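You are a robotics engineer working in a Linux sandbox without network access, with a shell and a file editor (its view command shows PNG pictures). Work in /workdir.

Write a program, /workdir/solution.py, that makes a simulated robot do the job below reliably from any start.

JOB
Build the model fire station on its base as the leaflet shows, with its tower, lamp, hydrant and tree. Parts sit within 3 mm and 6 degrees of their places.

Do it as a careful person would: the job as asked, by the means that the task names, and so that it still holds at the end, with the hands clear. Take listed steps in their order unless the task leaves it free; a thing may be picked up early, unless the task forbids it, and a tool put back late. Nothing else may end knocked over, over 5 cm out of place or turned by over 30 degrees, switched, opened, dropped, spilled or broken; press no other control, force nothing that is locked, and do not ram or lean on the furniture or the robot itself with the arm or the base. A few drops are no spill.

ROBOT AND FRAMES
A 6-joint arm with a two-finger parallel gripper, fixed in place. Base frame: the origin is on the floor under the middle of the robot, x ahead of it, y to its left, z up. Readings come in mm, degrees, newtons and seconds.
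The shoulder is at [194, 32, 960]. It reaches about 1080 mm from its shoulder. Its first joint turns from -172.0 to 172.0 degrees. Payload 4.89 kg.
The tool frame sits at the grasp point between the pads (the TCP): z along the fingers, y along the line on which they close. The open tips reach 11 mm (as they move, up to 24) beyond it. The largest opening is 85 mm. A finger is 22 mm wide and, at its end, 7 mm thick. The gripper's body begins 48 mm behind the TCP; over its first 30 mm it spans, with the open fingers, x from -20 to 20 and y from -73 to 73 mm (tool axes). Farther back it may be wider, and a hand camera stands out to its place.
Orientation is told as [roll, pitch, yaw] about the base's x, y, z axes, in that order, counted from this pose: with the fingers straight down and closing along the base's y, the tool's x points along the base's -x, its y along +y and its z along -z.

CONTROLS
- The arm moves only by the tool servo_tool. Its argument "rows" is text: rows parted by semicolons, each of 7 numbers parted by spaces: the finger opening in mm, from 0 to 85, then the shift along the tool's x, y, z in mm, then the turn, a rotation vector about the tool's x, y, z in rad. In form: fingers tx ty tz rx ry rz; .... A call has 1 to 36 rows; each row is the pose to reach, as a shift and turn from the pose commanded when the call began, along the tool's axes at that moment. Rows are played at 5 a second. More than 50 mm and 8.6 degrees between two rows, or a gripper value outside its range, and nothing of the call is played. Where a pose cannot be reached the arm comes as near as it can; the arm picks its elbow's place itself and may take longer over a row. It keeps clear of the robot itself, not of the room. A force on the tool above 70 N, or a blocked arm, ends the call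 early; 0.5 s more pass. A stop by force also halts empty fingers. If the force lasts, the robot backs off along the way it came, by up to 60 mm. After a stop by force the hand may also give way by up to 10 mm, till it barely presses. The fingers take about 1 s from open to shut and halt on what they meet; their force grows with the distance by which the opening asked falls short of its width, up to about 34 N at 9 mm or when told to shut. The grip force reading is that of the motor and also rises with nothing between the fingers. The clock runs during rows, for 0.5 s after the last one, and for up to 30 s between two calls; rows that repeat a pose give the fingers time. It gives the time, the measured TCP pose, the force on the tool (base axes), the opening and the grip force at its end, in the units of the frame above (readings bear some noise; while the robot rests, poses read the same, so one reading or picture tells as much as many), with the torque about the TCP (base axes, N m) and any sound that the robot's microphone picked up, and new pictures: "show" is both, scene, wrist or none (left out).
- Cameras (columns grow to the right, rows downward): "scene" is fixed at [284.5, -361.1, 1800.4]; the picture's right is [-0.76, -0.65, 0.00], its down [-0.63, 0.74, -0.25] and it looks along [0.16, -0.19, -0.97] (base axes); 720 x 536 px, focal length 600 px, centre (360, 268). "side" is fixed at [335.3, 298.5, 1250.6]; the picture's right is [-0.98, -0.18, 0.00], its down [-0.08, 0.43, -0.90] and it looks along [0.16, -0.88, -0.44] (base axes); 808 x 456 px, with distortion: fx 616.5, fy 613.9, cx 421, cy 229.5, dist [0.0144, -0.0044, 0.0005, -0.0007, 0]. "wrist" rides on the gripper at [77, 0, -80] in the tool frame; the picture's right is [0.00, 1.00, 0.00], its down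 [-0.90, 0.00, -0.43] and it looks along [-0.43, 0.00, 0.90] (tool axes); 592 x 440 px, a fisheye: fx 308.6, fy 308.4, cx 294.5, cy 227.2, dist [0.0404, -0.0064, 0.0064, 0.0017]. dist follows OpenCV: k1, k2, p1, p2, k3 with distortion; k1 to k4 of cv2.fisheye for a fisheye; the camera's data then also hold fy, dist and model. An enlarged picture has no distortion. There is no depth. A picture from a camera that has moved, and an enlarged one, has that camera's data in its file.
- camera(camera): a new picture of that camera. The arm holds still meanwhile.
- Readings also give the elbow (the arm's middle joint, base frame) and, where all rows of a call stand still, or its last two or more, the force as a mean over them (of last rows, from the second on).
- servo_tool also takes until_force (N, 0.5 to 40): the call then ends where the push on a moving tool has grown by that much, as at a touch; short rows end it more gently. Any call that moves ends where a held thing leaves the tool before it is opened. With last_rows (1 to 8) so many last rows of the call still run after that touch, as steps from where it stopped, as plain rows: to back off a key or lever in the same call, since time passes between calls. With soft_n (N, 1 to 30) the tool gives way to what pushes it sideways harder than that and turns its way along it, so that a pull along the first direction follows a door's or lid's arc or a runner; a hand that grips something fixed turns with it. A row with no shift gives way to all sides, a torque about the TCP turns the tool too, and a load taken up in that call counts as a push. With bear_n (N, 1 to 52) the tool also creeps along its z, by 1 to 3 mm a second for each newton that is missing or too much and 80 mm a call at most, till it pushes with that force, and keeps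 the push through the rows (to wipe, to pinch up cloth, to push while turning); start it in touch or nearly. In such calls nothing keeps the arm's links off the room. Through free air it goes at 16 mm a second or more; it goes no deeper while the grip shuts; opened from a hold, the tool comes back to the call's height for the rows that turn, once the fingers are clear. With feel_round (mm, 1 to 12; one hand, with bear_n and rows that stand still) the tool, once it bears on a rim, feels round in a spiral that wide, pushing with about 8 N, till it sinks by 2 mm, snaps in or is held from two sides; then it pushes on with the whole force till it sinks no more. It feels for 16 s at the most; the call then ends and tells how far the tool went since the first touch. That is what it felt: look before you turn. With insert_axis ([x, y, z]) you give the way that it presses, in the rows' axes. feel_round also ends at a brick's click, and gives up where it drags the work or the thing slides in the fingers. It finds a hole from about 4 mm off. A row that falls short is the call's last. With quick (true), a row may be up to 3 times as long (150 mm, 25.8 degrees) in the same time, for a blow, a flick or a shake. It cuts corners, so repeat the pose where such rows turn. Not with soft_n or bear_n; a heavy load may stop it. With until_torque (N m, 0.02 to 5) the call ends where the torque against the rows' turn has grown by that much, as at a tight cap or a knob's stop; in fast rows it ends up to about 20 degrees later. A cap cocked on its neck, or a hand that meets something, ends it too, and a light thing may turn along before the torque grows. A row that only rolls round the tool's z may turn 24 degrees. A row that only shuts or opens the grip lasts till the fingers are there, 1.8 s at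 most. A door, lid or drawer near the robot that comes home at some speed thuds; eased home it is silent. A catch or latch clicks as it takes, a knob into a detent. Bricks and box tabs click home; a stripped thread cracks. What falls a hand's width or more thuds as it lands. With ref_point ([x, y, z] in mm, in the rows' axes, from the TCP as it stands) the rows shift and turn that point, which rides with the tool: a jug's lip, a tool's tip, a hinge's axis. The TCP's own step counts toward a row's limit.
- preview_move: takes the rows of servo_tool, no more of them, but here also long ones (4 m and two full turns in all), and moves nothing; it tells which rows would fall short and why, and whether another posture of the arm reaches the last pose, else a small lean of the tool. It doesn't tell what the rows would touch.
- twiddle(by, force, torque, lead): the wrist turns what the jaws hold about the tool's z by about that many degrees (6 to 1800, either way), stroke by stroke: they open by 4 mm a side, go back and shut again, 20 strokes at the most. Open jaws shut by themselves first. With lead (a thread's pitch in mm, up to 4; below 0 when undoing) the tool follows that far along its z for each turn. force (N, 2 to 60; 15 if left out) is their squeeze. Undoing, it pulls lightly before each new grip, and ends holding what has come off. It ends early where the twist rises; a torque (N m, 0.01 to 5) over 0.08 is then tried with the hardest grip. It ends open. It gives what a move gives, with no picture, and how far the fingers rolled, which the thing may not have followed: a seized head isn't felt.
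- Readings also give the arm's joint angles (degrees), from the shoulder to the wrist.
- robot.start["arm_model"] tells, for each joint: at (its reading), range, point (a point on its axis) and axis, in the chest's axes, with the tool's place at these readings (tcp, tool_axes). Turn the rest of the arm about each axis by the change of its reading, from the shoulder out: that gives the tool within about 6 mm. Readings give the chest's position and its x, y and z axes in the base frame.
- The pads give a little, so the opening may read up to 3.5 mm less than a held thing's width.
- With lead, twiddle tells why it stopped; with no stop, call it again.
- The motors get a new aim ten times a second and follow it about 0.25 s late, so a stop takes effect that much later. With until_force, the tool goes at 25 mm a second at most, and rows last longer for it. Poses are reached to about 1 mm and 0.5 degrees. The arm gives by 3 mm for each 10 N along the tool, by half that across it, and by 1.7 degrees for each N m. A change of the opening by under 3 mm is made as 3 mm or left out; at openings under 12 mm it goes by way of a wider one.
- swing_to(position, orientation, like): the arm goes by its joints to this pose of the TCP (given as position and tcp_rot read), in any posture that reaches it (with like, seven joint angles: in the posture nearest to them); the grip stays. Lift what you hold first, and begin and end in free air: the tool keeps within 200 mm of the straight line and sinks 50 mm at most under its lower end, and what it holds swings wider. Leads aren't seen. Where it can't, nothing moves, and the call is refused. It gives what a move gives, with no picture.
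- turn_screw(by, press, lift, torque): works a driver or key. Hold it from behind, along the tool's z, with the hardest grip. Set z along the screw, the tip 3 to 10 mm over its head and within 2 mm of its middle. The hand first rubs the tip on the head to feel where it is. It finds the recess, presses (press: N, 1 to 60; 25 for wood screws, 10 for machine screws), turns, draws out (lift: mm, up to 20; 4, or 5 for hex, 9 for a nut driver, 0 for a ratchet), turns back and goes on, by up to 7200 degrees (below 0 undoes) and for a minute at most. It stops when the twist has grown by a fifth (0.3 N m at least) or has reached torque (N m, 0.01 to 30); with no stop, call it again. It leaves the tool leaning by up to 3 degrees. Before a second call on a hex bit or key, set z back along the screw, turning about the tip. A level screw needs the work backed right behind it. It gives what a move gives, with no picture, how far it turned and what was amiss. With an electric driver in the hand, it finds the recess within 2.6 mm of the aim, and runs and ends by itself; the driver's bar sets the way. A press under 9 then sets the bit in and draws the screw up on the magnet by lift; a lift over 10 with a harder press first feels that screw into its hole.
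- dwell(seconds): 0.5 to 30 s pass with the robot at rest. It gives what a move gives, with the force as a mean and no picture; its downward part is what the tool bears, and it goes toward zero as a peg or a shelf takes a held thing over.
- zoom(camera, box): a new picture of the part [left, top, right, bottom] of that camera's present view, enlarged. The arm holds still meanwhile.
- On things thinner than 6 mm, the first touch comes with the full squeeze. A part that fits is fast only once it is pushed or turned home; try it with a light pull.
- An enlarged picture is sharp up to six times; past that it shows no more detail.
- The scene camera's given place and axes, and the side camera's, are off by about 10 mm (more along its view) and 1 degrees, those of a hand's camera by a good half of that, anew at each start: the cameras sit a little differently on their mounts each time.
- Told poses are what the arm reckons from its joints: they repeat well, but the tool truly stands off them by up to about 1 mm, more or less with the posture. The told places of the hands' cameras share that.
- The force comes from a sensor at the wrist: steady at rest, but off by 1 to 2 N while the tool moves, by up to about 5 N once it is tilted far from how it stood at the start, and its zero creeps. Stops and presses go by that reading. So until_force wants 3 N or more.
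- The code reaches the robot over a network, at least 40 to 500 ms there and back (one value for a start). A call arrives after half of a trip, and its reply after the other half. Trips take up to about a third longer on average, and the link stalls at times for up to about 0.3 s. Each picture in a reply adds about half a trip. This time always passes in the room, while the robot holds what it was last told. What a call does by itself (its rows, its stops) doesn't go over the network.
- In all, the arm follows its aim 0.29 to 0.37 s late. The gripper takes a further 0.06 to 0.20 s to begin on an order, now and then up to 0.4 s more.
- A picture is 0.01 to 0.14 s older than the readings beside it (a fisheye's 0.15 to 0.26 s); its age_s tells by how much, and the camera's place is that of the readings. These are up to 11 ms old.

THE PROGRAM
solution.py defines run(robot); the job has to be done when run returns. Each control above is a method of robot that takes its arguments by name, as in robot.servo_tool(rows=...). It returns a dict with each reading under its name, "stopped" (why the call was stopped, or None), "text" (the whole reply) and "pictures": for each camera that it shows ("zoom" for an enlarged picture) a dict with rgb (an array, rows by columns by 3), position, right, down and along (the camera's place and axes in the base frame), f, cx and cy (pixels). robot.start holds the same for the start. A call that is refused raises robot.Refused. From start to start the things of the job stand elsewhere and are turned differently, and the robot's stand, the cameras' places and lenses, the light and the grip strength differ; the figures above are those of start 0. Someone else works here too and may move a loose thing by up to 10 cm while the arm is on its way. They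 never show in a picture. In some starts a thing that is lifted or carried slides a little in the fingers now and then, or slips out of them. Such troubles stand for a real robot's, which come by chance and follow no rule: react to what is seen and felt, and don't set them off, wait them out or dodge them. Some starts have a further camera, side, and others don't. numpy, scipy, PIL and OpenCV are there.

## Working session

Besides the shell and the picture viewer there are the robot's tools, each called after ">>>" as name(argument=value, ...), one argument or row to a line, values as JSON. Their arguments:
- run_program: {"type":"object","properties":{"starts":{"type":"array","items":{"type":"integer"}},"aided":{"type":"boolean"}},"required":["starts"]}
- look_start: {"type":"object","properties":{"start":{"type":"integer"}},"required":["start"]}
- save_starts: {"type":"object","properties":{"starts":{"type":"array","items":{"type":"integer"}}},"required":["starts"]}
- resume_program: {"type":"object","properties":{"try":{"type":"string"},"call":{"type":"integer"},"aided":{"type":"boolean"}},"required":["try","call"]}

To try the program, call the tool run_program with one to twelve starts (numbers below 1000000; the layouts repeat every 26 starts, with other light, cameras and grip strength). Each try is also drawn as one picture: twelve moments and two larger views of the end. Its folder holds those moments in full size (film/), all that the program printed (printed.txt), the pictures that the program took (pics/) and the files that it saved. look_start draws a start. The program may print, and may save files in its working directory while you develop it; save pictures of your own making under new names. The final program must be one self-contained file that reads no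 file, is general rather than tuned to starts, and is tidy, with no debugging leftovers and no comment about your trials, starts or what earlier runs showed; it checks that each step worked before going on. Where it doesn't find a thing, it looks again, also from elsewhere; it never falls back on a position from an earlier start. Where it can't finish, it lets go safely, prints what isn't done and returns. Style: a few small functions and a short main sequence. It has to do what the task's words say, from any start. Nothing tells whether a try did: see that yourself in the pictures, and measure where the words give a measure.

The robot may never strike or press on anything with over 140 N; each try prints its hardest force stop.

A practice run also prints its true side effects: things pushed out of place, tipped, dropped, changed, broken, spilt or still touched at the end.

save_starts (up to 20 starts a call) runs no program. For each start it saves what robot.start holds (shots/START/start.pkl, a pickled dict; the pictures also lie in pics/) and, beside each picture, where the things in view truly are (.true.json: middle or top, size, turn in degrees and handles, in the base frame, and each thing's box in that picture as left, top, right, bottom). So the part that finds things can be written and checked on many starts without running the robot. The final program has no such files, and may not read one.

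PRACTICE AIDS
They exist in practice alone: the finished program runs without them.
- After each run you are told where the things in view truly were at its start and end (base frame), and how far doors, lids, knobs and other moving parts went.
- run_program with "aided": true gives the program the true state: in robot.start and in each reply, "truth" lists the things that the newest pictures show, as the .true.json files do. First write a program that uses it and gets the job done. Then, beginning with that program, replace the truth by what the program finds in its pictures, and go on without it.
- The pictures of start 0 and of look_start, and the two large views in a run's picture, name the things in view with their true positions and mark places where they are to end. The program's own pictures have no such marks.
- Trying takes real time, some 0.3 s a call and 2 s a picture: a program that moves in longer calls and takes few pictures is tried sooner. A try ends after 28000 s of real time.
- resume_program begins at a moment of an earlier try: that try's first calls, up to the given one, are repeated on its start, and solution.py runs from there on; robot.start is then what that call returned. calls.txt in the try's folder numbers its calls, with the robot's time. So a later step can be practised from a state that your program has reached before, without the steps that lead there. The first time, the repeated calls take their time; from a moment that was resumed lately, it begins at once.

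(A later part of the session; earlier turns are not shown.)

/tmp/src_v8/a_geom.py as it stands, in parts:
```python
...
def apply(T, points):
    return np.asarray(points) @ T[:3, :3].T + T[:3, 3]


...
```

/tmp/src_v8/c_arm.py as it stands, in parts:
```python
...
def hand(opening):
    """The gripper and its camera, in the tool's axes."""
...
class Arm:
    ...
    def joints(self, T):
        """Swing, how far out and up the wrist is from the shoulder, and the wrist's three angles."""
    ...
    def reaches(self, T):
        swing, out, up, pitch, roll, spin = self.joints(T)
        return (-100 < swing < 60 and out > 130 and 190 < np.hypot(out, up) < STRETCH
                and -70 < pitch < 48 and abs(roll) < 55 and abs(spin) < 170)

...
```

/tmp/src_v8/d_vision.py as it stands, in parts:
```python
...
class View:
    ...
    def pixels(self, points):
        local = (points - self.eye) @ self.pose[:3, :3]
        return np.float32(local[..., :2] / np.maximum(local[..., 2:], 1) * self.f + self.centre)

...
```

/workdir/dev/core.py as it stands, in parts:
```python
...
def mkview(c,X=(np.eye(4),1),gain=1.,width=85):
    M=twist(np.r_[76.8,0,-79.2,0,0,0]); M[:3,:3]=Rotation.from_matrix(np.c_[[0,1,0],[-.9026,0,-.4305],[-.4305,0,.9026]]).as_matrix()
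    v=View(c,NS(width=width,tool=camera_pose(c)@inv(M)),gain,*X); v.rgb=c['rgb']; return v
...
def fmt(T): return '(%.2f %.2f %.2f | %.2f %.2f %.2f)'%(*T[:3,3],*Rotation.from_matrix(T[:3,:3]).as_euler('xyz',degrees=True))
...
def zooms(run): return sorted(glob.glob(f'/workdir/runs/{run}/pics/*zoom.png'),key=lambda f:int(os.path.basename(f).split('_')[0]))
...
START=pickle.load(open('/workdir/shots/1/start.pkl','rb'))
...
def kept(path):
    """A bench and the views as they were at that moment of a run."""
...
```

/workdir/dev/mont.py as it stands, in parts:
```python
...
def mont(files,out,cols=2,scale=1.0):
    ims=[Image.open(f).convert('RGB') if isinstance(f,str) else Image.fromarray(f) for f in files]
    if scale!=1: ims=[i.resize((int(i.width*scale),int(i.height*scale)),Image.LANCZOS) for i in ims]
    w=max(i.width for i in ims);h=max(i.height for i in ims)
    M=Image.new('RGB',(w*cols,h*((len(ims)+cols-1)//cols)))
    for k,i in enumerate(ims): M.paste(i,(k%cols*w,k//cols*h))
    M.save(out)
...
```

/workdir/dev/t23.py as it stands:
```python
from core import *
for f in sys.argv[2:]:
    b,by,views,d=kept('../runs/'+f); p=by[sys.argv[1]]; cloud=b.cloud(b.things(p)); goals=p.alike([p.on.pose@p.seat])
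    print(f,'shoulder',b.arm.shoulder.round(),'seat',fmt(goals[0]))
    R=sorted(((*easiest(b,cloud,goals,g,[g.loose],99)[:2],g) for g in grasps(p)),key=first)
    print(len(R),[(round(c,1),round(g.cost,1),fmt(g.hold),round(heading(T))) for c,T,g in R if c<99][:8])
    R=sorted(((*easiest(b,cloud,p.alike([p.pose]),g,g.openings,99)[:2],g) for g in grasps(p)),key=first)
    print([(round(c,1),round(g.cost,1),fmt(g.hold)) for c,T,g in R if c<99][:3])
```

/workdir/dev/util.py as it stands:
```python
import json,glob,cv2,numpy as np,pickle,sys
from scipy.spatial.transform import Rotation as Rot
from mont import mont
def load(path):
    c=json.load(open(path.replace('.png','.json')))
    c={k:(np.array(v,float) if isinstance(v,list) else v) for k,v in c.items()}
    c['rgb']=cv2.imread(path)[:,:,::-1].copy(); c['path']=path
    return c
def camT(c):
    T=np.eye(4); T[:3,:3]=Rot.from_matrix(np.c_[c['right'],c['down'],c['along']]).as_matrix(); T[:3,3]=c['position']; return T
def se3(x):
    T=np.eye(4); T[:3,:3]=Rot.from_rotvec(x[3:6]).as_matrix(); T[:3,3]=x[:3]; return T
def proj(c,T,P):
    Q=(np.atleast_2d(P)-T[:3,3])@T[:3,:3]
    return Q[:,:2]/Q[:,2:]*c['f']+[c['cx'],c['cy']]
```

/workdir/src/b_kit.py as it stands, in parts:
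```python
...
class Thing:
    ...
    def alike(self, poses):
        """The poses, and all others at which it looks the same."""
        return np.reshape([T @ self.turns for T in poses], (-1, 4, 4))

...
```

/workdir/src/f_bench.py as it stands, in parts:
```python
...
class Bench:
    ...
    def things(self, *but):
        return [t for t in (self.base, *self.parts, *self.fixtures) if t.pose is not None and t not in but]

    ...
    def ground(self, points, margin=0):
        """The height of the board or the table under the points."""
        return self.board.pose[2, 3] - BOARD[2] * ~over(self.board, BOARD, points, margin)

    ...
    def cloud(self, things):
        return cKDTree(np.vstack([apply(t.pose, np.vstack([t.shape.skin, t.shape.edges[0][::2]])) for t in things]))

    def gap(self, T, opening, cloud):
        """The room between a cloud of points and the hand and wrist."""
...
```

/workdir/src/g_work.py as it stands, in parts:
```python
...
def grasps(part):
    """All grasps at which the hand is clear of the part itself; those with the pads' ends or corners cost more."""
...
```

>>> run_program(
  starts=[401,406,410,411,412,413,414,415,416,417],
  aided=true,
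)

```text
start 401: the program ran to its end; ended at 1269 s after 445 calls; force stops 0; side effects: none; picture: runs/048_start401/film.png
truly, at the start (base frame, mm): diorama base middle [545.0, -544.0, 803.0], turned -89.0 degrees; long brick wall middle [613.0, -298.0, 790.0], turned -89.0 degrees; short brick wall middle [539.0, -345.0, 790.0], turned -89.0 degrees; short brick wall middle [537.0, -245.0, 790.0], turned -89.0 degrees; red bay door middle [462.0, -346.0, 774.0], turned -89.0 degrees; red bay door middle [460.0, -246.0, 774.0], turned -89.0 degrees; name wall middle [391.0, -482.0, 764.0], turned -89.0 degrees; station roof middle [587.0, -784.0, 761.0], turned -96.0 degrees; hose tower middle [345.0, -645.0, 803.0], turned -23.0 degrees; belfry middle [377.0, -893.0, 767.0], turned -65.0 degrees; green spire middle [422.0, -789.0, 765.0], turned -55.0 degrees; street lamp middle [498.0, -871.0, 782.0], turned -36.0 degrees; hydrant middle [495.0, -776.0, 757.0], turned 145.0 degrees; model tree middle [351.0, -422.0, 783.0], turned 22.0 degrees
truly, at the end (base frame, mm): diorama base middle [545.0, -544.0, 803.0], turned -89.0 degrees; long brick wall middle [606.0, -509.0, 810.0], turned -89.0 degrees; short brick wall middle [570.0, -579.0, 810.0], turned 1.0 degrees; short brick wall middle [567.0, -439.0, 810.0], turned 1.0 degrees; red bay door middle [529.0, -475.0, 794.0], turned -88.0 degrees; red bay door middle [530.0, -545.0, 794.0], turned -89.0 degrees; name wall middle [530.0, -510.0, 836.0], turned -89.0 degrees; station roof middle [568.0, -509.0, 865.0], turned -89.0 degrees; hose tower middle [589.0, -636.0, 823.0], turned 1.0 degrees; belfry middle [589.0, -636.0, 891.0], turned -89.0 degrees; green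 spire middle [589.0, -636.0, 920.0], turned 1.0 degrees; street lamp middle [483.0, -434.0, 802.0], turned 56.0 degrees; hydrant middle [484.0, -589.0, 777.0], turned -157.0 degrees; model tree middle [503.0, -641.0, 803.0], turned 50.0 degrees; black work board middle [487.0, -545.0, 749.0], turned -89.0 degrees; leaflet middle [793.0, -453.0, 873.0], turned -94.0 degrees
Not done: nothing

start 406: the program ran to its end; ended at 1265 s after 508 calls; force stops 0; side effects: none; picture: runs/048_start406/film.png
truly, at the start (base frame, mm): diorama base middle [656.0, -356.0, 803.0], turned 77.0 degrees; long brick wall middle [719.0, -102.0, 790.0], turned -90.0 degrees; short brick wall middle [644.0, -147.0, 790.0], turned -90.0 degrees; short brick wall middle [644.0, -47.0, 790.0], turned -90.0 degrees; red bay door middle [567.0, -147.0, 774.0], turned -90.0 degrees; red bay door middle [567.0, -47.0, 774.0], turned -90.0 degrees; name wall middle [494.0, -282.0, 764.0], turned -90.0 degrees; station roof middle [734.0, -675.0, 761.0], turned 5.0 degrees; hose tower middle [498.0, -712.0, 803.0], turned 111.0 degrees; belfry middle [561.0, -597.0, 767.0], turned -179.0 degrees; green spire middle [409.0, -490.0, 763.0], turned 33.0 degrees; street lamp middle [470.0, -186.0, 782.0], turned 125.0 degrees; hydrant middle [409.0, -293.0, 746.0], turned 90.0 degrees; model tree middle [402.0, -610.0, 775.0], turned -98.0 degrees
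truly, at the end (base frame, mm): diorama base middle [656.0, -356.0, 803.0], turned 77.0 degrees; long brick wall middle [588.0, -376.0, 810.0], turned -103.0 degrees; short brick wall middle [609.0, -452.0, 810.0], turned -13.0 degrees; short brick wall middle [641.0, -316.0, 810.0], turned -13.0 degrees; red bay door middle [655.0, -427.0, 794.0], turned -103.0 degrees; red bay door middle [671.0, -360.0, 794.0], turned -103.0 degrees; name wall middle [663.0, -393.0, 836.0], turned -103.0 degrees; station roof middle [626.0, -384.0, 865.0], turned -103.0 degrees; hose tower middle [636.0, -257.0, 823.0], turned 77.0 degrees; belfry middle [636.0, -257.0, 891.0], turned -103.0 degrees; green spire middle [635.0, -257.0, 920.0], turned 77.0 degrees; street lamp middle [689.0, -479.0, 802.0], turned -179.0 degrees; hydrant middle [726.0, -327.0, 777.0], turned -5.0 degrees; model tree middle [721.0, -272.0, 803.0], turned 67.0 degrees; black work board middle [589.0, -347.0, 749.0], turned -90.0 degrees; leaflet middle [895.0, -373.0, 873.0], turned -87.0 degrees
Looking again: the arm was stopped on its way, or lost what it held
Not done: nothing

start 410: the program ran to its end; ended at 1635 s after 559 calls; force stops 0; side effects: none; picture: runs/048_start410/film.png
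truly, at the start (base frame, mm): diorama base middle [598.0, -445.0, 803.0], turned -91.0 degrees; long brick wall middle [672.0, -201.0, 790.0], turned -91.0 degrees; short brick wall middle [597.0, -245.0, 790.0], turned -91.0 degrees; short brick wall middle [598.0, -145.0, 790.0], turned -91.0 degrees; red bay door middle [520.0, -244.0, 774.0], turned -91.0 degrees; red bay door middle [521.0, -144.0, 774.0], turned -91.0 degrees; name wall middle [446.0, -379.0, 764.0], turned -91.0 degrees; station roof middle [611.0, -758.0, 761.0], turned -78.0 degrees; hose tower middle [501.0, -819.0, 803.0], turned 101.0 degrees; belfry middle [356.0, -755.0, 765.0], turned 66.0 degrees; green spire middle [392.0, -573.0, 765.0], turned 179.0 degrees; street lamp middle [466.0, -757.0, 782.0], turned 90.0 degrees; hydrant middle [492.0, -320.0, 757.0], turned 49.0 degrees; model tree middle [377.0, -637.0, 783.0], turned 105.0 degrees
truly, at the end (base frame, mm): diorama base middle [598.0, -445.0, 803.0], turned -91.0 degrees; long brick wall middle [660.0, -411.0, 810.0], turned -90.0 degrees; short brick wall middle [621.0, -481.0, 810.0], turned -1.0 degrees; short brick wall middle [623.0, -341.0, 810.0], turned -1.0 degrees; red bay door middle [584.0, -375.0, 794.0], turned -90.0 degrees; red bay door middle [583.0, -445.0, 794.0], turned 89.0 degrees; station roof middle [622.0, -411.0, 865.0], turned -91.0 degrees; hose tower middle [639.0, -538.0, 823.0], turned 90.0 degrees; belfry middle [639.0, -538.0, 891.0], turned -1.0 degrees; green spire middle [639.0, -538.0, 920.0], turned 179.0 degrees; street lamp middle [539.0, -333.0, 802.0], turned -170.0 degrees; hydrant middle [536.0, -489.0, 777.0], turned 23.0 degrees; model tree middle [553.0, -541.0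, 803.0], turned -27.0 degrees; black work board middle [540.0, -445.0, 749.0], turned -91.0 degrees; leaflet middle [863.0, -523.0, 873.0], turned -85.0 degrees
Looking again: the long wall slipped out of the fingers
Looking again: the arm was stopped on its way, or lost what it held
Not done: nothing

start 411: the program ran to its end; ended at 1528 s after 535 calls; force stops 0; side effects: none; picture: runs/048_start411/film.png
truly, at the start (base frame, mm): diorama base middle [483.0, -429.0, 803.0], turned -89.0 degrees; long brick wall middle [552.0, -184.0, 790.0], turned -89.0 degrees; short brick wall middle [478.0, -229.0, 790.0], turned -89.0 degrees; short brick wall middle [477.0, -129.0, 790.0], turned -89.0 degrees; red bay door middle [401.0, -230.0, 774.0], turned -89.0 degrees; red bay door middle [400.0, -130.0, 774.0], turned -89.0 degrees; name wall middle [329.0, -366.0, 764.0], turned -89.0 degrees; station roof middle [527.0, -679.0, 761.0], turned -86.0 degrees; hose tower middle [310.0, -568.0, 803.0], turned -57.0 degrees; belfry middle [318.0, -486.0, 767.0], turned -78.0 degrees; green spire middle [415.0, -754.0, 765.0], turned -73.0 degrees; street lamp middle [446.0, -240.0, 782.0], turned 150.0 degrees; hydrant middle [420.0, -585.0, 757.0], turned -91.0 degrees; model tree middle [301.0, -634.0, 783.0], turned 13.0 degrees; black work board middle [425.0, -430.0, 749.0], turned -89.0 degrees
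truly, at the end (base frame, mm): diorama base middle [483.0, -429.0, 803.0], turned -89.0 degrees; long brick wall middle [545.0, -394.0, 810.0], turned -89.0 degrees; short brick wall middle [505.0, -324.0, 810.0], turned 0.0 degrees; short brick wall middle [506.0, -464.0, 810.0], turned 1.0 degrees; red bay door middle [467.0, -359.0, 794.0], turned 90.0 degrees; red bay door middle [467.0, -429.0, 794.0], turned -89.0 degrees; name wall middle [468.0, -395.0, 836.0], turned -89.0 degrees; station roof middle [506.0, -394.0, 865.0], turned -89.0 degrees; hose tower middle [526.0, -521.0, 823.0], turned 91.0 degrees; belfry middle [526.0, -520.0, 891.0], turned -89.0 degrees; green spire middle [526.0, -520.0, 920.0], turned -179.0 degrees; street lamp middle [421.0, -318.0, 802.0], turned -119.0 degrees; hydrant middle [421.0, -474.0, 777.0], turned 148.0 degrees; model tree middle [440.0, -526.0, 803.0], turned -54.0 degrees; leaflet middle [763.0, -498.0, 873.0], turned -89.0 degrees; black work board middle [425.0, -430.0, 749.0], turned -89.0 degrees
Looking again: the arm was stopped on its way, or lost what it held
Looking again: the arm was stopped on its way, or lost what it held
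Not done: nothing

start 412: the program ran to its end; ended at 1005 s after 431 calls; force stops 0; side effects: none; picture: runs/048_start412/film.png
truly, at the start (base frame, mm): diorama base middle [558.0, -526.0, 803.0], turned -84.0 degrees; long brick wall middle [619.0, -302.0, 790.0], turned -90.0 degrees; short brick wall middle [544.0, -347.0, 790.0], turned -90.0 degrees; short brick wall middle [544.0, -247.0, 790.0], turned -90.0 degrees; red bay door middle [467.0, -347.0, 774.0], turned -90.0 degrees; red bay door middle [467.0, -247.0, 774.0], turned -90.0 degrees; name wall middle [394.0, -482.0, 764.0], turned -90.0 degrees; station roof middle [584.0, -870.0, 761.0], turned 79.0 degrees; hose tower middle [386.0, -786.0, 803.0], turned -24.0 degrees; belfry middle [474.0, -745.0, 767.0], turned 142.0 degrees; green spire middle [417.0, -899.0, 765.0], turned -173.0 degrees; street lamp middle [387.0, -385.0, 782.0], turned -28.0 degrees; hydrant middle [429.0, -554.0, 757.0], turned 23.0 degrees; model tree middle [429.0, -680.0, 783.0], turned 175.0 degrees
truly, at the end (base frame, mm): diorama base middle [558.0, -526.0, 803.0], turned -84.0 degrees; long brick wall middle [617.0, -485.0, 810.0], turned -84.0 degrees; short brick wall middle [571.0, -419.0, 810.0], turned 6.0 degrees; short brick wall middle [585.0, -558.0, 810.0], turned 6.0 degrees; red bay door middle [536.0, -458.0, 794.0], turned -84.0 degrees; red bay door middle [544.0, -528.0, 794.0], turned -84.0 degrees; name wall middle [540.0, -493.0, 836.0], turned -84.0 degrees; station roof middle [578.0, -489.0, 865.0], turned 96.0 degrees; hose tower middle [609.0, -613.0, 823.0], turned 96.0 degrees; belfry middle [609.0, -614.0, 891.0], turned 96.0 degrees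; green spire middle [610.0, -614.0, 920.0], turned -84.0 degrees; street lamp middle [487.0, -421.0, 802.0], turned 82.0 degrees; hydrant middle [501.0, -576.0, 777.0], turned 47.0 degrees; model tree middle [524.0, -626.0, 803.0], turned -174.0 degrees; leaflet middle [797.0, -587.0, 873.0], turned -93.0 degrees; black work board middle [489.0, -547.0, 749.0], turned -90.0 degrees
Not done: nothing

start 413: the program ran to its end; ended at 1566 s after 576 calls; force stops 0; side effects: none; picture: runs/048_start413/film.png
truly, at the start (base frame, mm): diorama base middle [646.0, -428.0, 803.0], turned -89.0 degrees; long brick wall middle [715.0, -182.0, 790.0], turned -89.0 degrees; short brick wall middle [641.0, -228.0, 790.0], turned -89.0 degrees; short brick wall middle [639.0, -128.0, 790.0], turned -89.0 degrees; red bay door middle [564.0, -229.0, 774.0], turned -89.0 degrees; red bay door middle [562.0, -129.0, 774.0], turned -89.0 degrees; name wall middle [492.0, -365.0, 764.0], turned -89.0 degrees; station roof middle [730.0, -710.0, 761.0], turned 6.0 degrees; hose tower middle [466.0, -511.0, 803.0], turned 4.0 degrees; belfry middle [496.0, -752.0, 767.0], turned 77.0 degrees; green spire middle [463.0, -574.0, 765.0], turned 93.0 degrees; street lamp middle [610.0, -636.0, 782.0], turned 17.0 degrees; hydrant middle [467.0, -305.0, 757.0], turned -145.0 degrees; model tree middle [424.0, -446.0, 783.0], turned 2.0 degrees; black work board middle [588.0, -429.0, 749.0], turned -89.0 degrees
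truly, at the end (base frame, mm): diorama base middle [646.0, -428.0, 803.0], turned -89.0 degrees; long brick wall middle [708.0, -392.0, 810.0], turned -89.0 degrees; short brick wall middle [668.0, -323.0, 810.0], turned 1.0 degrees; short brick wall middle [670.0, -463.0, 810.0], turned -179.0 degrees; red bay door middle [630.0, -358.0, 794.0], turned -89.0 degrees; red bay door middle [631.0, -429.0, 794.0], turned -89.0 degrees; name wall middle [631.0, -394.0, 836.0], turned -89.0 degrees; station roof middle [669.0, -393.0, 865.0], turned 91.0 degrees; hose tower middle [690.0, -519.0, 823.0], turned 1.0 degrees; belfry middle [496.0, -752.0, 767.0], turned 77.0 degrees; green spire middle [463.0, -574.0, 765.0], turned 93.0 degrees; street lamp middle [585.0, -317.0, 802.0], turned 31.0 degrees; hydrant middle [585.0, -473.0, 777.0], turned -21.0 degrees; model tree middle [604.0, -525.0, 803.0], turned -153.0 degrees; black work board middle [588.0, -429.0, 749.0], turned -89.0 degrees; leaflet middle [907.0, -300.0, 873.0], turned -85.0 degrees
Looking again: the arm was stopped on its way, or lost what it held
Looking again: the belfry is not where it was
Looking again: the belfry is not where it was
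Looking again: the belfry is not where it was
Looking again: the belfry is not where it was
GIVEN UP belfry
Looking again: the belfry is not where it was
Not done: nothing

start 414: the program ran to its end; ended at 1989 s after 591 calls; force stops 0; side effects: none; picture: runs/048_start414/film.png
truly, at the start (base frame, mm): diorama base middle [644.0, -515.0, 803.0], turned -90.0 degrees; long brick wall middle [715.0, -270.0, 790.0], turned -90.0 degrees; short brick wall middle [640.0, -315.0, 790.0], turned -90.0 degrees; short brick wall middle [640.0, -215.0, 790.0], turned -90.0 degrees; red bay door middle [563.0, -315.0, 774.0], turned -90.0 degrees; red bay door middle [563.0, -215.0, 774.0], turned -90.0 degrees; name wall middle [491.0, -451.0, 764.0], turned -90.0 degrees; station roof middle [688.0, -765.0, 761.0], turned -87.0 degrees; hose tower middle [464.0, -679.0, 803.0], turned 180.0 degrees; belfry middle [498.0, -604.0, 767.0], turned -170.0 degrees; green spire middle [403.0, -834.0, 763.0], turned -132.0 degrees; street lamp middle [540.0, -867.0, 782.0], turned -133.0 degrees; hydrant middle [458.0, -511.0, 757.0], turned 56.0 degrees; model tree middle [598.0, -848.0, 783.0], turned -86.0 degrees
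truly, at the end (base frame, mm): diorama base middle [644.0, -515.0, 803.0], turned -90.0 degrees; long brick wall middle [706.0, -480.0, 810.0], turned -90.0 degrees; short brick wall middle [667.0, -410.0, 810.0], turned 0.0 degrees; short brick wall middle [668.0, -550.0, 810.0], turned 0.0 degrees; red bay door middle [629.0, -445.0, 794.0], turned -89.0 degrees; red bay door middle [630.0, -515.0, 794.0], turned -90.0 degrees; name wall middle [629.0, -480.0, 836.0], turned -90.0 degrees; station roof middle [690.0, -868.0, 761.0], turned -85.0 degrees; hose tower middle [687.0, -607.0, 823.0], turned 90.0 degrees; belfry middle [687.0, -607.0, 891.0], turned -180.0 degrees; green spire middle [687.0, -607.0, 920.0], turned -90.0 degrees; street lamp middle [583.0, -403.0, 802.0], turned -136.0 degrees; hydrant middle [582.0, -559.0, 777.0], turned 29.0 degrees; model tree middle [601.0, -611.0, 803.0], turned -21.0 degrees; black work board middle [586.0, -515.0, 749.0], turned -90.0 degrees; leaflet middle [911.0, -496.0, 873.0], turned -98.0 degrees
Looking again: the roof is not where it was
Looking again: there is no place to look from
Looking again: there is no place to look from
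Looking again: there is no place to look from
GIVEN UP roof
Looking again: there is no way to get at the roof
Not done: nothing

start 415: the program ran to its end; ended at 1134 s after 472 calls; force stops 0; side effects: none; picture: runs/048_start415/film.png
truly, at the start (base frame, mm): diorama base middle [647.0, -397.0, 803.0], turned -90.0 degrees; long brick wall middle [719.0, -152.0, 790.0], turned -90.0 degrees; short brick wall middle [644.0, -197.0, 790.0], turned -90.0 degrees; short brick wall middle [644.0, -97.0, 790.0], turned -90.0 degrees; red bay door middle [567.0, -197.0, 774.0], turned -90.0 degrees; red bay door middle [567.0, -97.0, 774.0], turned -90.0 degrees; name wall middle [494.0, -332.0, 764.0], turned -90.0 degrees; station roof middle [749.0, -712.0, 761.0], turned 85.0 degrees; hose tower middle [492.0, -758.0, 803.0], turned 98.0 degrees; belfry middle [513.0, -599.0, 767.0], turned 156.0 degrees; green spire middle [562.0, -768.0, 765.0], turned 45.0 degrees; street lamp middle [444.0, -483.0, 782.0], turned -71.0 degrees; hydrant middle [408.0, -612.0, 749.0], turned 125.0 degrees; model tree middle [429.0, -407.0, 783.0], turned -2.0 degrees
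truly, at the end (base frame, mm): diorama base middle [589.0, -398.0, 803.0], turned -92.0 degrees; long brick wall middle [652.0, -366.0, 810.0], turned -92.0 degrees; short brick wall middle [615.0, -294.0, 810.0], turned -2.0 degrees; short brick wall middle [611.0, -434.0, 810.0], turned -2.0 degrees; red bay door middle [576.0, -328.0, 794.0], turned -92.0 degrees; red bay door middle [574.0, -398.0, 794.0], turned -92.0 degrees; name wall middle [575.0, -363.0, 836.0], turned -92.0 degrees; station roof middle [614.0, -364.0, 865.0], turned -92.0 degrees; hose tower middle [629.0, -491.0, 823.0], turned 178.0 degrees; belfry middle [629.0, -492.0, 891.0], turned -92.0 degrees; green spire middle [629.0, -492.0, 920.0], turned 88.0 degrees; street lamp middle [532.0, -285.0, 802.0], turned -73.0 degrees; hydrant middle [526.0, -441.0, 777.0], turned 118.0 degrees; model tree middle [543.0, -493.0, 803.0], turned -7.0 degrees; black work board middle [589.0, -397.0, 749.0], turned -90.0 degrees; leaflet middle [907.0, -323.0, 873.0], turned -93.0 degrees
Not done: nothing

start 416: the program ran to its end; ended at 1175 s after 481 calls; force stops 0; side effects: none; picture: runs/048_start416/film.png
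truly, at the start (base frame, mm): diorama base middle [594.0, -489.0, 803.0], turned -89.0 degrees; long brick wall middle [662.0, -243.0, 790.0], turned -89.0 degrees; short brick wall middle [588.0, -289.0, 790.0], turned -89.0 degrees; short brick wall middle [586.0, -189.0, 790.0], turned -89.0 degrees; red bay door middle [511.0, -290.0, 774.0], turned -89.0 degrees; red bay door middle [509.0, -190.0, 774.0], turned -89.0 degrees; name wall middle [440.0, -426.0, 764.0], turned -89.0 degrees; station roof middle [636.0, -822.0, 761.0], turned 70.0 degrees; hose tower middle [403.0, -732.0, 803.0], turned -106.0 degrees; belfry middle [444.0, -856.0, 767.0], turned -34.0 degrees; green spire middle [355.0, -599.0, 763.0], turned -113.0 degrees; street lamp middle [367.0, -315.0, 782.0], turned 110.0 degrees; hydrant middle [370.0, -513.0, 757.0], turned -37.0 degrees; model tree middle [528.0, -830.0, 783.0], turned -94.0 degrees
truly, at the end (base frame, mm): diorama base middle [594.0, -489.0, 803.0], turned -89.0 degrees; long brick wall middle [656.0, -453.0, 810.0], turned -89.0 degrees; short brick wall middle [616.0, -384.0, 810.0], turned 1.0 degrees; short brick wall middle [618.0, -523.0, 810.0], turned 1.0 degrees; red bay door middle [577.0, -419.0, 794.0], turned -89.0 degrees; red bay door middle [579.0, -489.0, 794.0], turned -89.0 degrees; name wall middle [579.0, -454.0, 836.0], turned -89.0 degrees; station roof middle [617.0, -453.0, 865.0], turned -89.0 degrees; hose tower middle [638.0, -580.0, 823.0], turned -89.0 degrees; belfry middle [638.0, -580.0, 891.0], turned -89.0 degrees; green spire middle [638.0, -580.0, 920.0], turned -179.0 degrees; street lamp middle [532.0, -377.0, 802.0], turned 169.0 degrees; hydrant middle [533.0, -533.0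, 777.0], turned 106.0 degrees; model tree middle [552.0, -585.0, 803.0], turned 21.0 degrees; black work board middle [536.0, -490.0, 749.0], turned -89.0 degrees; leaflet middle [864.0, -509.0, 873.0], turned -84.0 degrees
Looking again: the arm was stopped on its way, or lost what it held
Not done: nothing

start 417: the program ran to its end; ended at 998 s after 430 calls; force stops 0; side effects: none; picture: runs/048_start417/film.png
truly, at the start (base frame, mm): diorama base middle [547.0, -497.0, 803.0], turned -90.0 degrees; long brick wall middle [619.0, -252.0, 790.0], turned -90.0 degrees; short brick wall middle [544.0, -297.0, 790.0], turned -90.0 degrees; short brick wall middle [544.0, -197.0, 790.0], turned -90.0 degrees; red bay door middle [467.0, -297.0, 774.0], turned -90.0 degrees; red bay door middle [467.0, -197.0, 774.0], turned -90.0 degrees; name wall middle [394.0, -432.0, 764.0], turned -90.0 degrees; station roof middle [644.0, -822.0, 761.0], turned 118.0 degrees; hose tower middle [328.0, -530.0, 803.0], turned -176.0 degrees; belfry middle [342.0, -825.0, 767.0], turned -22.0 degrees; green spire middle [454.0, -688.0, 765.0], turned -132.0 degrees; street lamp middle [364.0, -277.0, 782.0], turned 146.0 degrees; hydrant middle [306.0, -596.0, 749.0], turned 58.0 degrees; model tree middle [364.0, -643.0, 783.0], turned 55.0 degrees
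truly, at the end (base frame, mm): diorama base middle [547.0, -497.0, 803.0], turned -90.0 degrees; long brick wall middle [609.0, -462.0, 810.0], turned -90.0 degrees; short brick wall middle [571.0, -392.0, 810.0], turned 0.0 degrees; short brick wall middle [571.0, -532.0, 810.0], turned 0.0 degrees; red bay door middle [532.0, -427.0, 794.0], turned -90.0 degrees; red bay door middle [533.0, -497.0, 794.0], turned -90.0 degrees; name wall middle [532.0, -462.0, 836.0], turned -90.0 degrees; station roof middle [571.0, -462.0, 865.0], turned 90.0 degrees; hose tower middle [589.0, -589.0, 823.0], turned -90.0 degrees; belfry middle [589.0, -589.0, 891.0], turned 0.0 degrees; green spire middle [590.0, -590.0, 920.0], turned -180.0 degrees; street lamp middle [487.0, -385.0, 802.0], turned 158.0 degrees; hydrant middle [485.0, -541.0, 777.0], turned 53.0 degrees; model tree middle [504.0, -593.0, 803.0], turned 6.0 degrees; leaflet middle [796.0, -455.0, 873.0], turned -92.0 degrees; black work board middle [489.0, -497.0, 749.0], turned -90.0 degrees
Not done: nothing
```

```bash
cd /workdir; grep -n "belfry\|gain" runs/048_start413/log.txt | grep -v "known" | cut -c1-200 | head -30; grep -B8 "find belfry 6 0.66" runs/048_start413/log.txt | head -12 | cut -c1-150; echo; grep -n "roof\|TROUBLE" runs/048_start414/log.txt | grep -v "known\|stock" | cut -c1-200 | head -24; echo; grep "name wall" runs/048_start410/log.txt | tail -3 | cut -c1-200; grep -o '"name": "name wall", "centre": [^]]*]' runs/048_start410/replies.txt | tail -1
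```

```text
4:[13 25] gain [0.63051301 0.67190495 0.73926223]
41:[26 64] find belfry 6 0.66 False
66:[26 64] find belfry 6 0.55 False
88:[26 64] find belfry 6 0.35 False
110:[26 64] find belfry 6 0.24 ('(371.45 -784.37 770.07 | 161.88 -8.75 -87.82)', 'TRUE-est [130.2  35.2  14.2] tilt 0')
161:[119 299] stock belfry 0.86 1.00
338:[351 826] find belfry 2 0.11 ('(340.02 -799.05 736.93 | 13.25 3.72 -178.75)', 'TRUE-est [157.2  42.9  12.2] tilt 0')
361:[355 848] find belfry 4 0.35 False
362:[355 848] TROUBLE the belfry is not where it was ['']
385:[372 901] find belfry 6 0.66 False
392:[372 901] find belfry 6 0.55 False
414:[372 901] find belfry 6 0.35 False
436:[372 901] find belfry 6 0.27 ('(339.76 -845.25 782.62 | 162.23 -6.73 -73.96)', 'TRUE-est [161.1  96.8   1.8] tilt 0')
442:[376 940] find belfry 2 0.10 False
465:[380 953] find belfry 4 0.35 False
466:[380 953] TROUBLE the belfry is not where it was ['']
489:[397 1000] find belfry 6 0.66 False
496:[397 1000] find belfry 6 0.55 False
518:[397 1000] find belfry 6 0.35 False
540:[397 1000] find belfry 6 0.30 ('(376.78 -925.12 773.76 | 154.94 -1.59 -88.85)', 'TRUE-est [127.  173.7   9.9] tilt 0')
563:[401 1039] find belfry 2 0.19 ('(361.32 -907.49 777.12 | 180.00 -0.00 -90.11)', 'TRUE-est [134.7 155.5   8.3] tilt 0')
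586:[405 1060] find belfry 4 0.35 False
587:[405 1060] TROUBLE the belfry is not where it was ['']
615:[422 1114] find belfry 6 0.66 False
628:[422 1114] find belfry 6 0.55 False
650:[422 1114] find belfry 6 0.35 False
672:[422 1114] find belfry 6 0.17 ('(362.00 -849.98 777.16 | 180.00 -0.00 -89.87)', 'TRUE-est [134.   98.    8.2] tilt 0')
695:[426 1154] find belfry 2 0.10 False
718:[430 1172] find belfry 4 0.35 False
719:[430 1172] TROUBLE the belfry is not where it was ['']
[26 64]   guess 0.75 (492.96 -364.86 763.68 | -0.00 -0.00 90.85)
[26 64] find name wall 6 0.75 ('(492.96 -364.86 747.83 | -0.00 -0.00 90.85)', 'TRUE-est [-1.  -0.1  0.3] tilt 0')
[26 64]   guess 0.02 (462.77 -512.19 864.08 | 12.24 -8.94 5.51)
[26 64]   guess 0.49 (496.39 -752.05 766.60 | 0.00 -0.00 166.93)
[26 64]   guess 0.04 (746.43 -373.15 766.75 | -0.00 -0.00 130.46)
[26 64]   guess 0.05 (429.97 -612.22 766.77 | -0.00 -0.00 1.33)
[26 64]   guess 0.33 (496.10 -753.82 765.15 | 90.00 0.00 -13.05)
[26 64]   guess 0.35 (496.51 -751.95 766.71 | 180.00 0.00 -102.99)
[26 64] find belfry 6 0.66 False
--
[372 901] stock hydrant 0.99 1.00
[372 901] stock lamp 0.93 1.00

12:[26 77] find roof 6 0.66 False
57:[26 77] find roof 6 0.66 ('(686.92 -764.04 746.39 | -0.00 0.00 -86.84)', 'TRUE-est [ 1.1 -1.   2.1] tilt 0')
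176:[215 581] find roof 2 0.60 ('(687.14 -764.18 746.32 | 0.00 0.00 -86.83)', 'TRUE-est [ 0.9 -0.8  2.2] tilt 0')
178:[220 605] find roof 4 0.68 ('(687.13 -764.13 746.36 | -0.00 0.00 -86.84)', 'TRUE-est [ 0.9 -0.9  2.1] tilt 0')
179:[220 605] plan roof cost 4.4 ('(-9.68 0.00 34.77 | 180.00 30.00 180.00)', 52, '(667.44 -479.60 850.73 | -0.02 0.09 -89.75)')
181:[225 625] measure roof (0.65 -0.60 0.01 | -0.00 0.01 0.05) 0.07 TRUE-est [-15.1 -62.9   2.1] tilt 0
182:[225 625] TROUBLE the roof is not where it was ['']
216:[246 699] find roof 6 0.66 False
222:[246 699] find roof 6 0.61 ('(671.05 -825.91 746.38 | -0.00 -0.00 91.34)', 'TRUE-est [ 0.9 -1.1  2.1] tilt 0')
244:[250 726] find roof 2 0.65 ('(671.37 -826.06 746.12 | -0.00 -0.00 91.28)', 'TRUE-est [ 0.6 -0.9  2.4] tilt 0')
246:[255 748] find roof 4 0.68 ('(671.38 -826.00 746.18 | 0.00 -0.00 91.24)', 'TRUE-est [ 0.6 -1.   2.3] tilt 0')
247:[255 748] plan roof cost inf None
248:[255 748] plan roof cost inf None
249:[255 748] plan roof cost inf None
250:[255 748] plan roof cost inf None
251:[255 748] plan roof cost inf None
252:[255 748] plan roof cost inf None
253:[255 748] plan roof cost inf None
254:[255 748] plan roof cost inf None
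255:[255 748] plan roof cost inf None
256:[255 748] push roof ('(633.66 -723.91 776.47 | 165.04 -11.18 18.01)', array([ 14., -48.,   0.]))
258:[266 790] find roof 2 0.69 ('(673.43 -831.53 746.04 | -0.00 -0.00 91.65)', 'TRUE-est [ 0.6 -0.5  2.5] tilt 0')
259:[266 790] plan roof cost inf None
260:[266 790] plan roof cost inf None

[281 855] measure name wall (0.13 0.19 -0.08 | 0.05 -0.01 0.10) 0.90 TRUE-est [ 0.1 -0.7  1.3] tilt 0
[296 888] measure name wall (0.37 -0.14 0.02 | -0.01 0.24 0.31) 0.80 TRUE-est [-0.7 -0.5  0.8] tilt 0
[559 1634] stock name wall 0.00 0.00
"name": "name wall", "centre": [583.0, -410.0, 836.0]
```

```bash
cd /workdir/dev && ls ../runs/048_start414/k*.pkl | tr '\n' ' '; python3 t23.py roof 048_start414/k0255.pkl; sed -n '260,330p' ../runs/048_start414/log.txt | grep -v "cost inf\|stock\|guess" | cut -c1-200; python3 - <<'EOF'
from core import *
Z=zooms('048_start413'); a=Z[:3]
for z in a:
    c=load(z); v=mkview(c); p=v.pixels(np.array([[496,-752,778.]]))[0].astype(int); print(p, np.percentile(c['rgb'][p[1]-12:p[1]+12,p[0]-12:p[0]+12].reshape(-1,3),[25,50,75],axis=0).tolist() if 12<min(p) and max(p)<580 else '')
b,by,views,d=kept('../runs/048_start414/k0246.pkl')
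mont(a+[np.uint8(v.image) for v in views[:3]],'v.png',3,.6)
EOF
```

```text
../runs/048_start414/k0026.pkl ../runs/048_start414/k0246.pkl ../runs/048_start414/k0255.pkl ../runs/048_start414/k0280.pkl ../runs/048_start414/k0317.pkl ../runs/048_start414/k0338.pkl ../runs/048_start414/k0359.pkl ../runs/048_start414/k0395.pkl ../runs/048_start414/k0403.pkl ../runs/048_start414/k0460.pkl ../runs/048_start414/k0591.pkl 048_start414/k0255.pkl shoulder [ 60.   0. 960.] seat (667.25 -479.29 850.69 | -0.00 0.00 -89.78)
135 [(np.float64(0.1), 3.0, '(8.00 0.00 38.36 | 180.00 0.00 180.00)', -90), (np.float64(0.1), 2.2, '(5.00 0.00 35.86 | 180.00 0.00 180.00)', -90), (np.float64(0.1), 1.0, '(-0.00 0.00 37.36 | 180.00 0.00 180.00)', -90), (np.float64(0.1), 0.0, '(-0.00 0.00 33.36 | 180.00 0.00 180.00)', -90), (np.float64(0.1), 2.2, '(-5.00 0.00 35.86 | 180.00 0.00 180.00)', -90), (np.float64(0.1), 3.0, '(-8.00 0.00 38.36 | 180.00 0.00 180.00)', -90), (np.float64(0.1), 4.0, '(0.00 8.00 30.86 | 180.00 0.00 -90.00)', -90), (np.float64(0.1), 3.2, '(0.00 5.00 28.36 | 180.00 0.00 -90.00)', -90)]
[]
[266 790] push roof ('(653.29 -811.32 796.50 | 147.76 -24.28 -12.30)', array([12., 49.,  0.]))
[276 828] find roof 2 0.56 ('(673.42 -831.58 746.26 | -0.00 -0.00 91.68)', 'TRUE-est [ 0.6 -0.4  2.2] tilt 0')
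[280 849] find roof 4 0.65 ('(673.36 -831.42 746.15 | 0.00 -0.00 91.61)', 'TRUE-est [ 0.6 -0.6  2.3] tilt 0')
[280 849] push roof ('(611.62 -730.80 775.54 | -168.23 -6.64 -88.42)', array([ 26., -43.,   0.]))
[290 907] find roof 2 0.70 ('(686.56 -858.96 746.19 | 0.00 -0.00 95.14)', 'TRUE-est [ 0.4 -1.   2.3] tilt 0')
[217 246] [[78.0, 73.0, 65.0], [254.0, 245.0, 205.0], [255.0, 255.0, 225.0]]
[353 411] [[199.75, 188.0, 164.75], [255.0, 254.0, 240.0], [255.0, 255.0, 252.0]]
[579 279] [[235.75, 218.75, 184.75], [255.0, 254.0, 213.0], [255.0, 255.0, 228.0]]
```

View /workdir/dev/v.png

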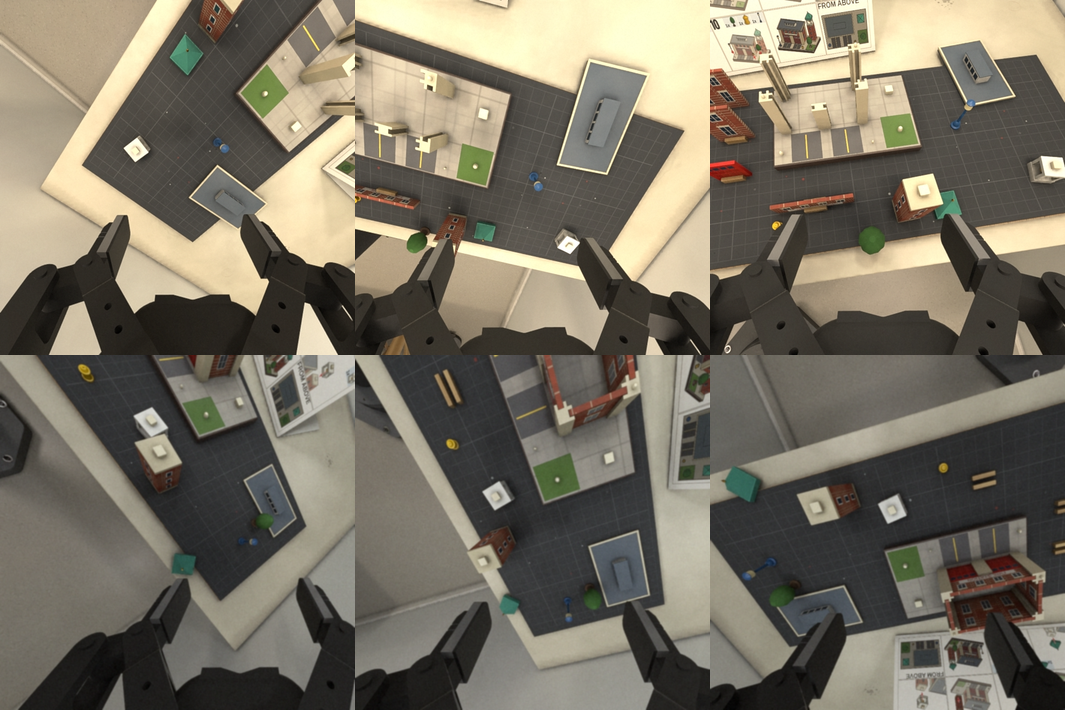

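```bash
cd /workdir/dev && cat > t29.py <<'EOF'
from core import *
b,by,views,d=kept('../runs/'+sys.argv[2]); p=by[sys.argv[1]]; cloud=b.cloud(b.things(p)); print(fmt(p.pose))
R=[]
for g in grasps(p):
    for T in p.alike([p.pose]):
        H=T@g.hold; q=b.arm.joints(H)
        pts=apply(H,np.vstack([hand(g.openings[-1]).corners,hand(g.openings[-1]).edges[0]]))
        R.append((np.hypot(q[1],q[2]),fmt(g.hold),g.cost,q.round(),b.arm.reaches(H),round(b.gap(H,g.openings[-1],cloud),1),round((pts[:,2]-b.ground(pts,3)).min(),1)))
for r in sorted(R,key=first)[:14]: print('%.0f'%r[0],*r[1:])
m=START['arm_model']; print({k:np.round(m[k],1).tolist() for k in ('point','axis','range')})
EOF
python3 t29.py roof 048_start414/k0255.pkl
```

```text
(671.37 -826.06 746.12 | -0.00 -0.00 91.28)
798 (11.12 0.00 36.84 | 180.00 -52.00 180.00) 3.0 [ -55.  792. -101.  -47.  -26.  157.] True -56.7 13.7
798 (-11.12 0.00 36.84 | 180.00 52.00 180.00) 3.0 [ -55.  792. -101.  -47.  -26.  -23.] True -56.7 -4.6
799 (11.00 0.00 32.94 | 180.00 -52.00 180.00) 2.25 [ -55.  792. -105.  -47.  -26.  157.] True -56.6 9.8
799 (-11.00 0.00 32.94 | 180.00 52.00 180.00) 2.25 [ -55.  792. -105.  -47.  -26.  -23.] True -56.6 -8.5
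799 (13.64 0.00 35.11 | 180.00 -60.00 180.00) 3.0 [ -54.  787. -140.  -55.  -30.  161.] True -55.7 12.6
799 (-13.64 0.00 35.11 | 180.00 60.00 180.00) 3.0 [ -54.  787. -140.  -55.  -30.  -19.] True -55.7 -22.4
801 (12.97 0.00 31.26 | 180.00 -60.00 180.00) 2.25 [ -54.  788. -144.  -55.  -30.  161.] True -56.4 8.7
801 (-12.97 0.00 31.26 | 180.00 60.00 180.00) 2.25 [ -54.  788. -144.  -55.  -30.  -19.] True -56.4 -26.2
803 (-8.74 0.00 38.06 | 180.00 45.00 180.00) 3.0 [-55. 800. -69. -40. -23. -25.] True -27.1 11.3
803 (8.74 0.00 38.06 | 180.00 -45.00 180.00) 3.0 [-55. 800. -69. -40. -23. 155.] True -27.1 13.7
803 (-9.10 0.00 34.17 | 180.00 45.00 180.00) 2.25 [-55. 800. -73. -40. -23. -25.] True -30.6 7.4
803 (9.10 0.00 34.17 | 180.00 -45.00 180.00) 2.25 [-55. 800. -73. -40. -23. 155.] True -30.6 9.8
808 (15.88 0.00 33.05 | 180.00 -68.00 180.00) 3.0 [ -53.  788. -180.  -64.  -33.  165.] False -56.2 -0.7
808 (-15.88 0.00 33.05 | 180.00 68.00 180.00) 3.0 [ -53.  788. -180.  -64.  -33.  -15.] False -56.2 -39.4
{'point': [[60.0, 0.0, 0.0], [175.4, 75.7, 0.0], [175.4, 75.7, 0.0], [98.3, -45.6, 420.9], [312.4, -371.6, 381.5], [418.5, -301.9, 381.5], [473.4, -385.4, 281.4]], 'axis': [[0.0, 0.0, 1.0], [0.8, 0.5, 0.0], [0.0, 0.0, 0.0], [0.8, 0.5, 0.0], [-0.8, -0.5, 0.0], [-0.5, 0.8, 0.0], [-0.0, 0.0, -1.0]], 'range': [[-170.0, 170.0], [-95.0, 112.0], [0.0, 0.0], [2.0, 164.0], [-66.0, 273.0], [-170.0, 170.0], [-175.0, 175.0]]}
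```

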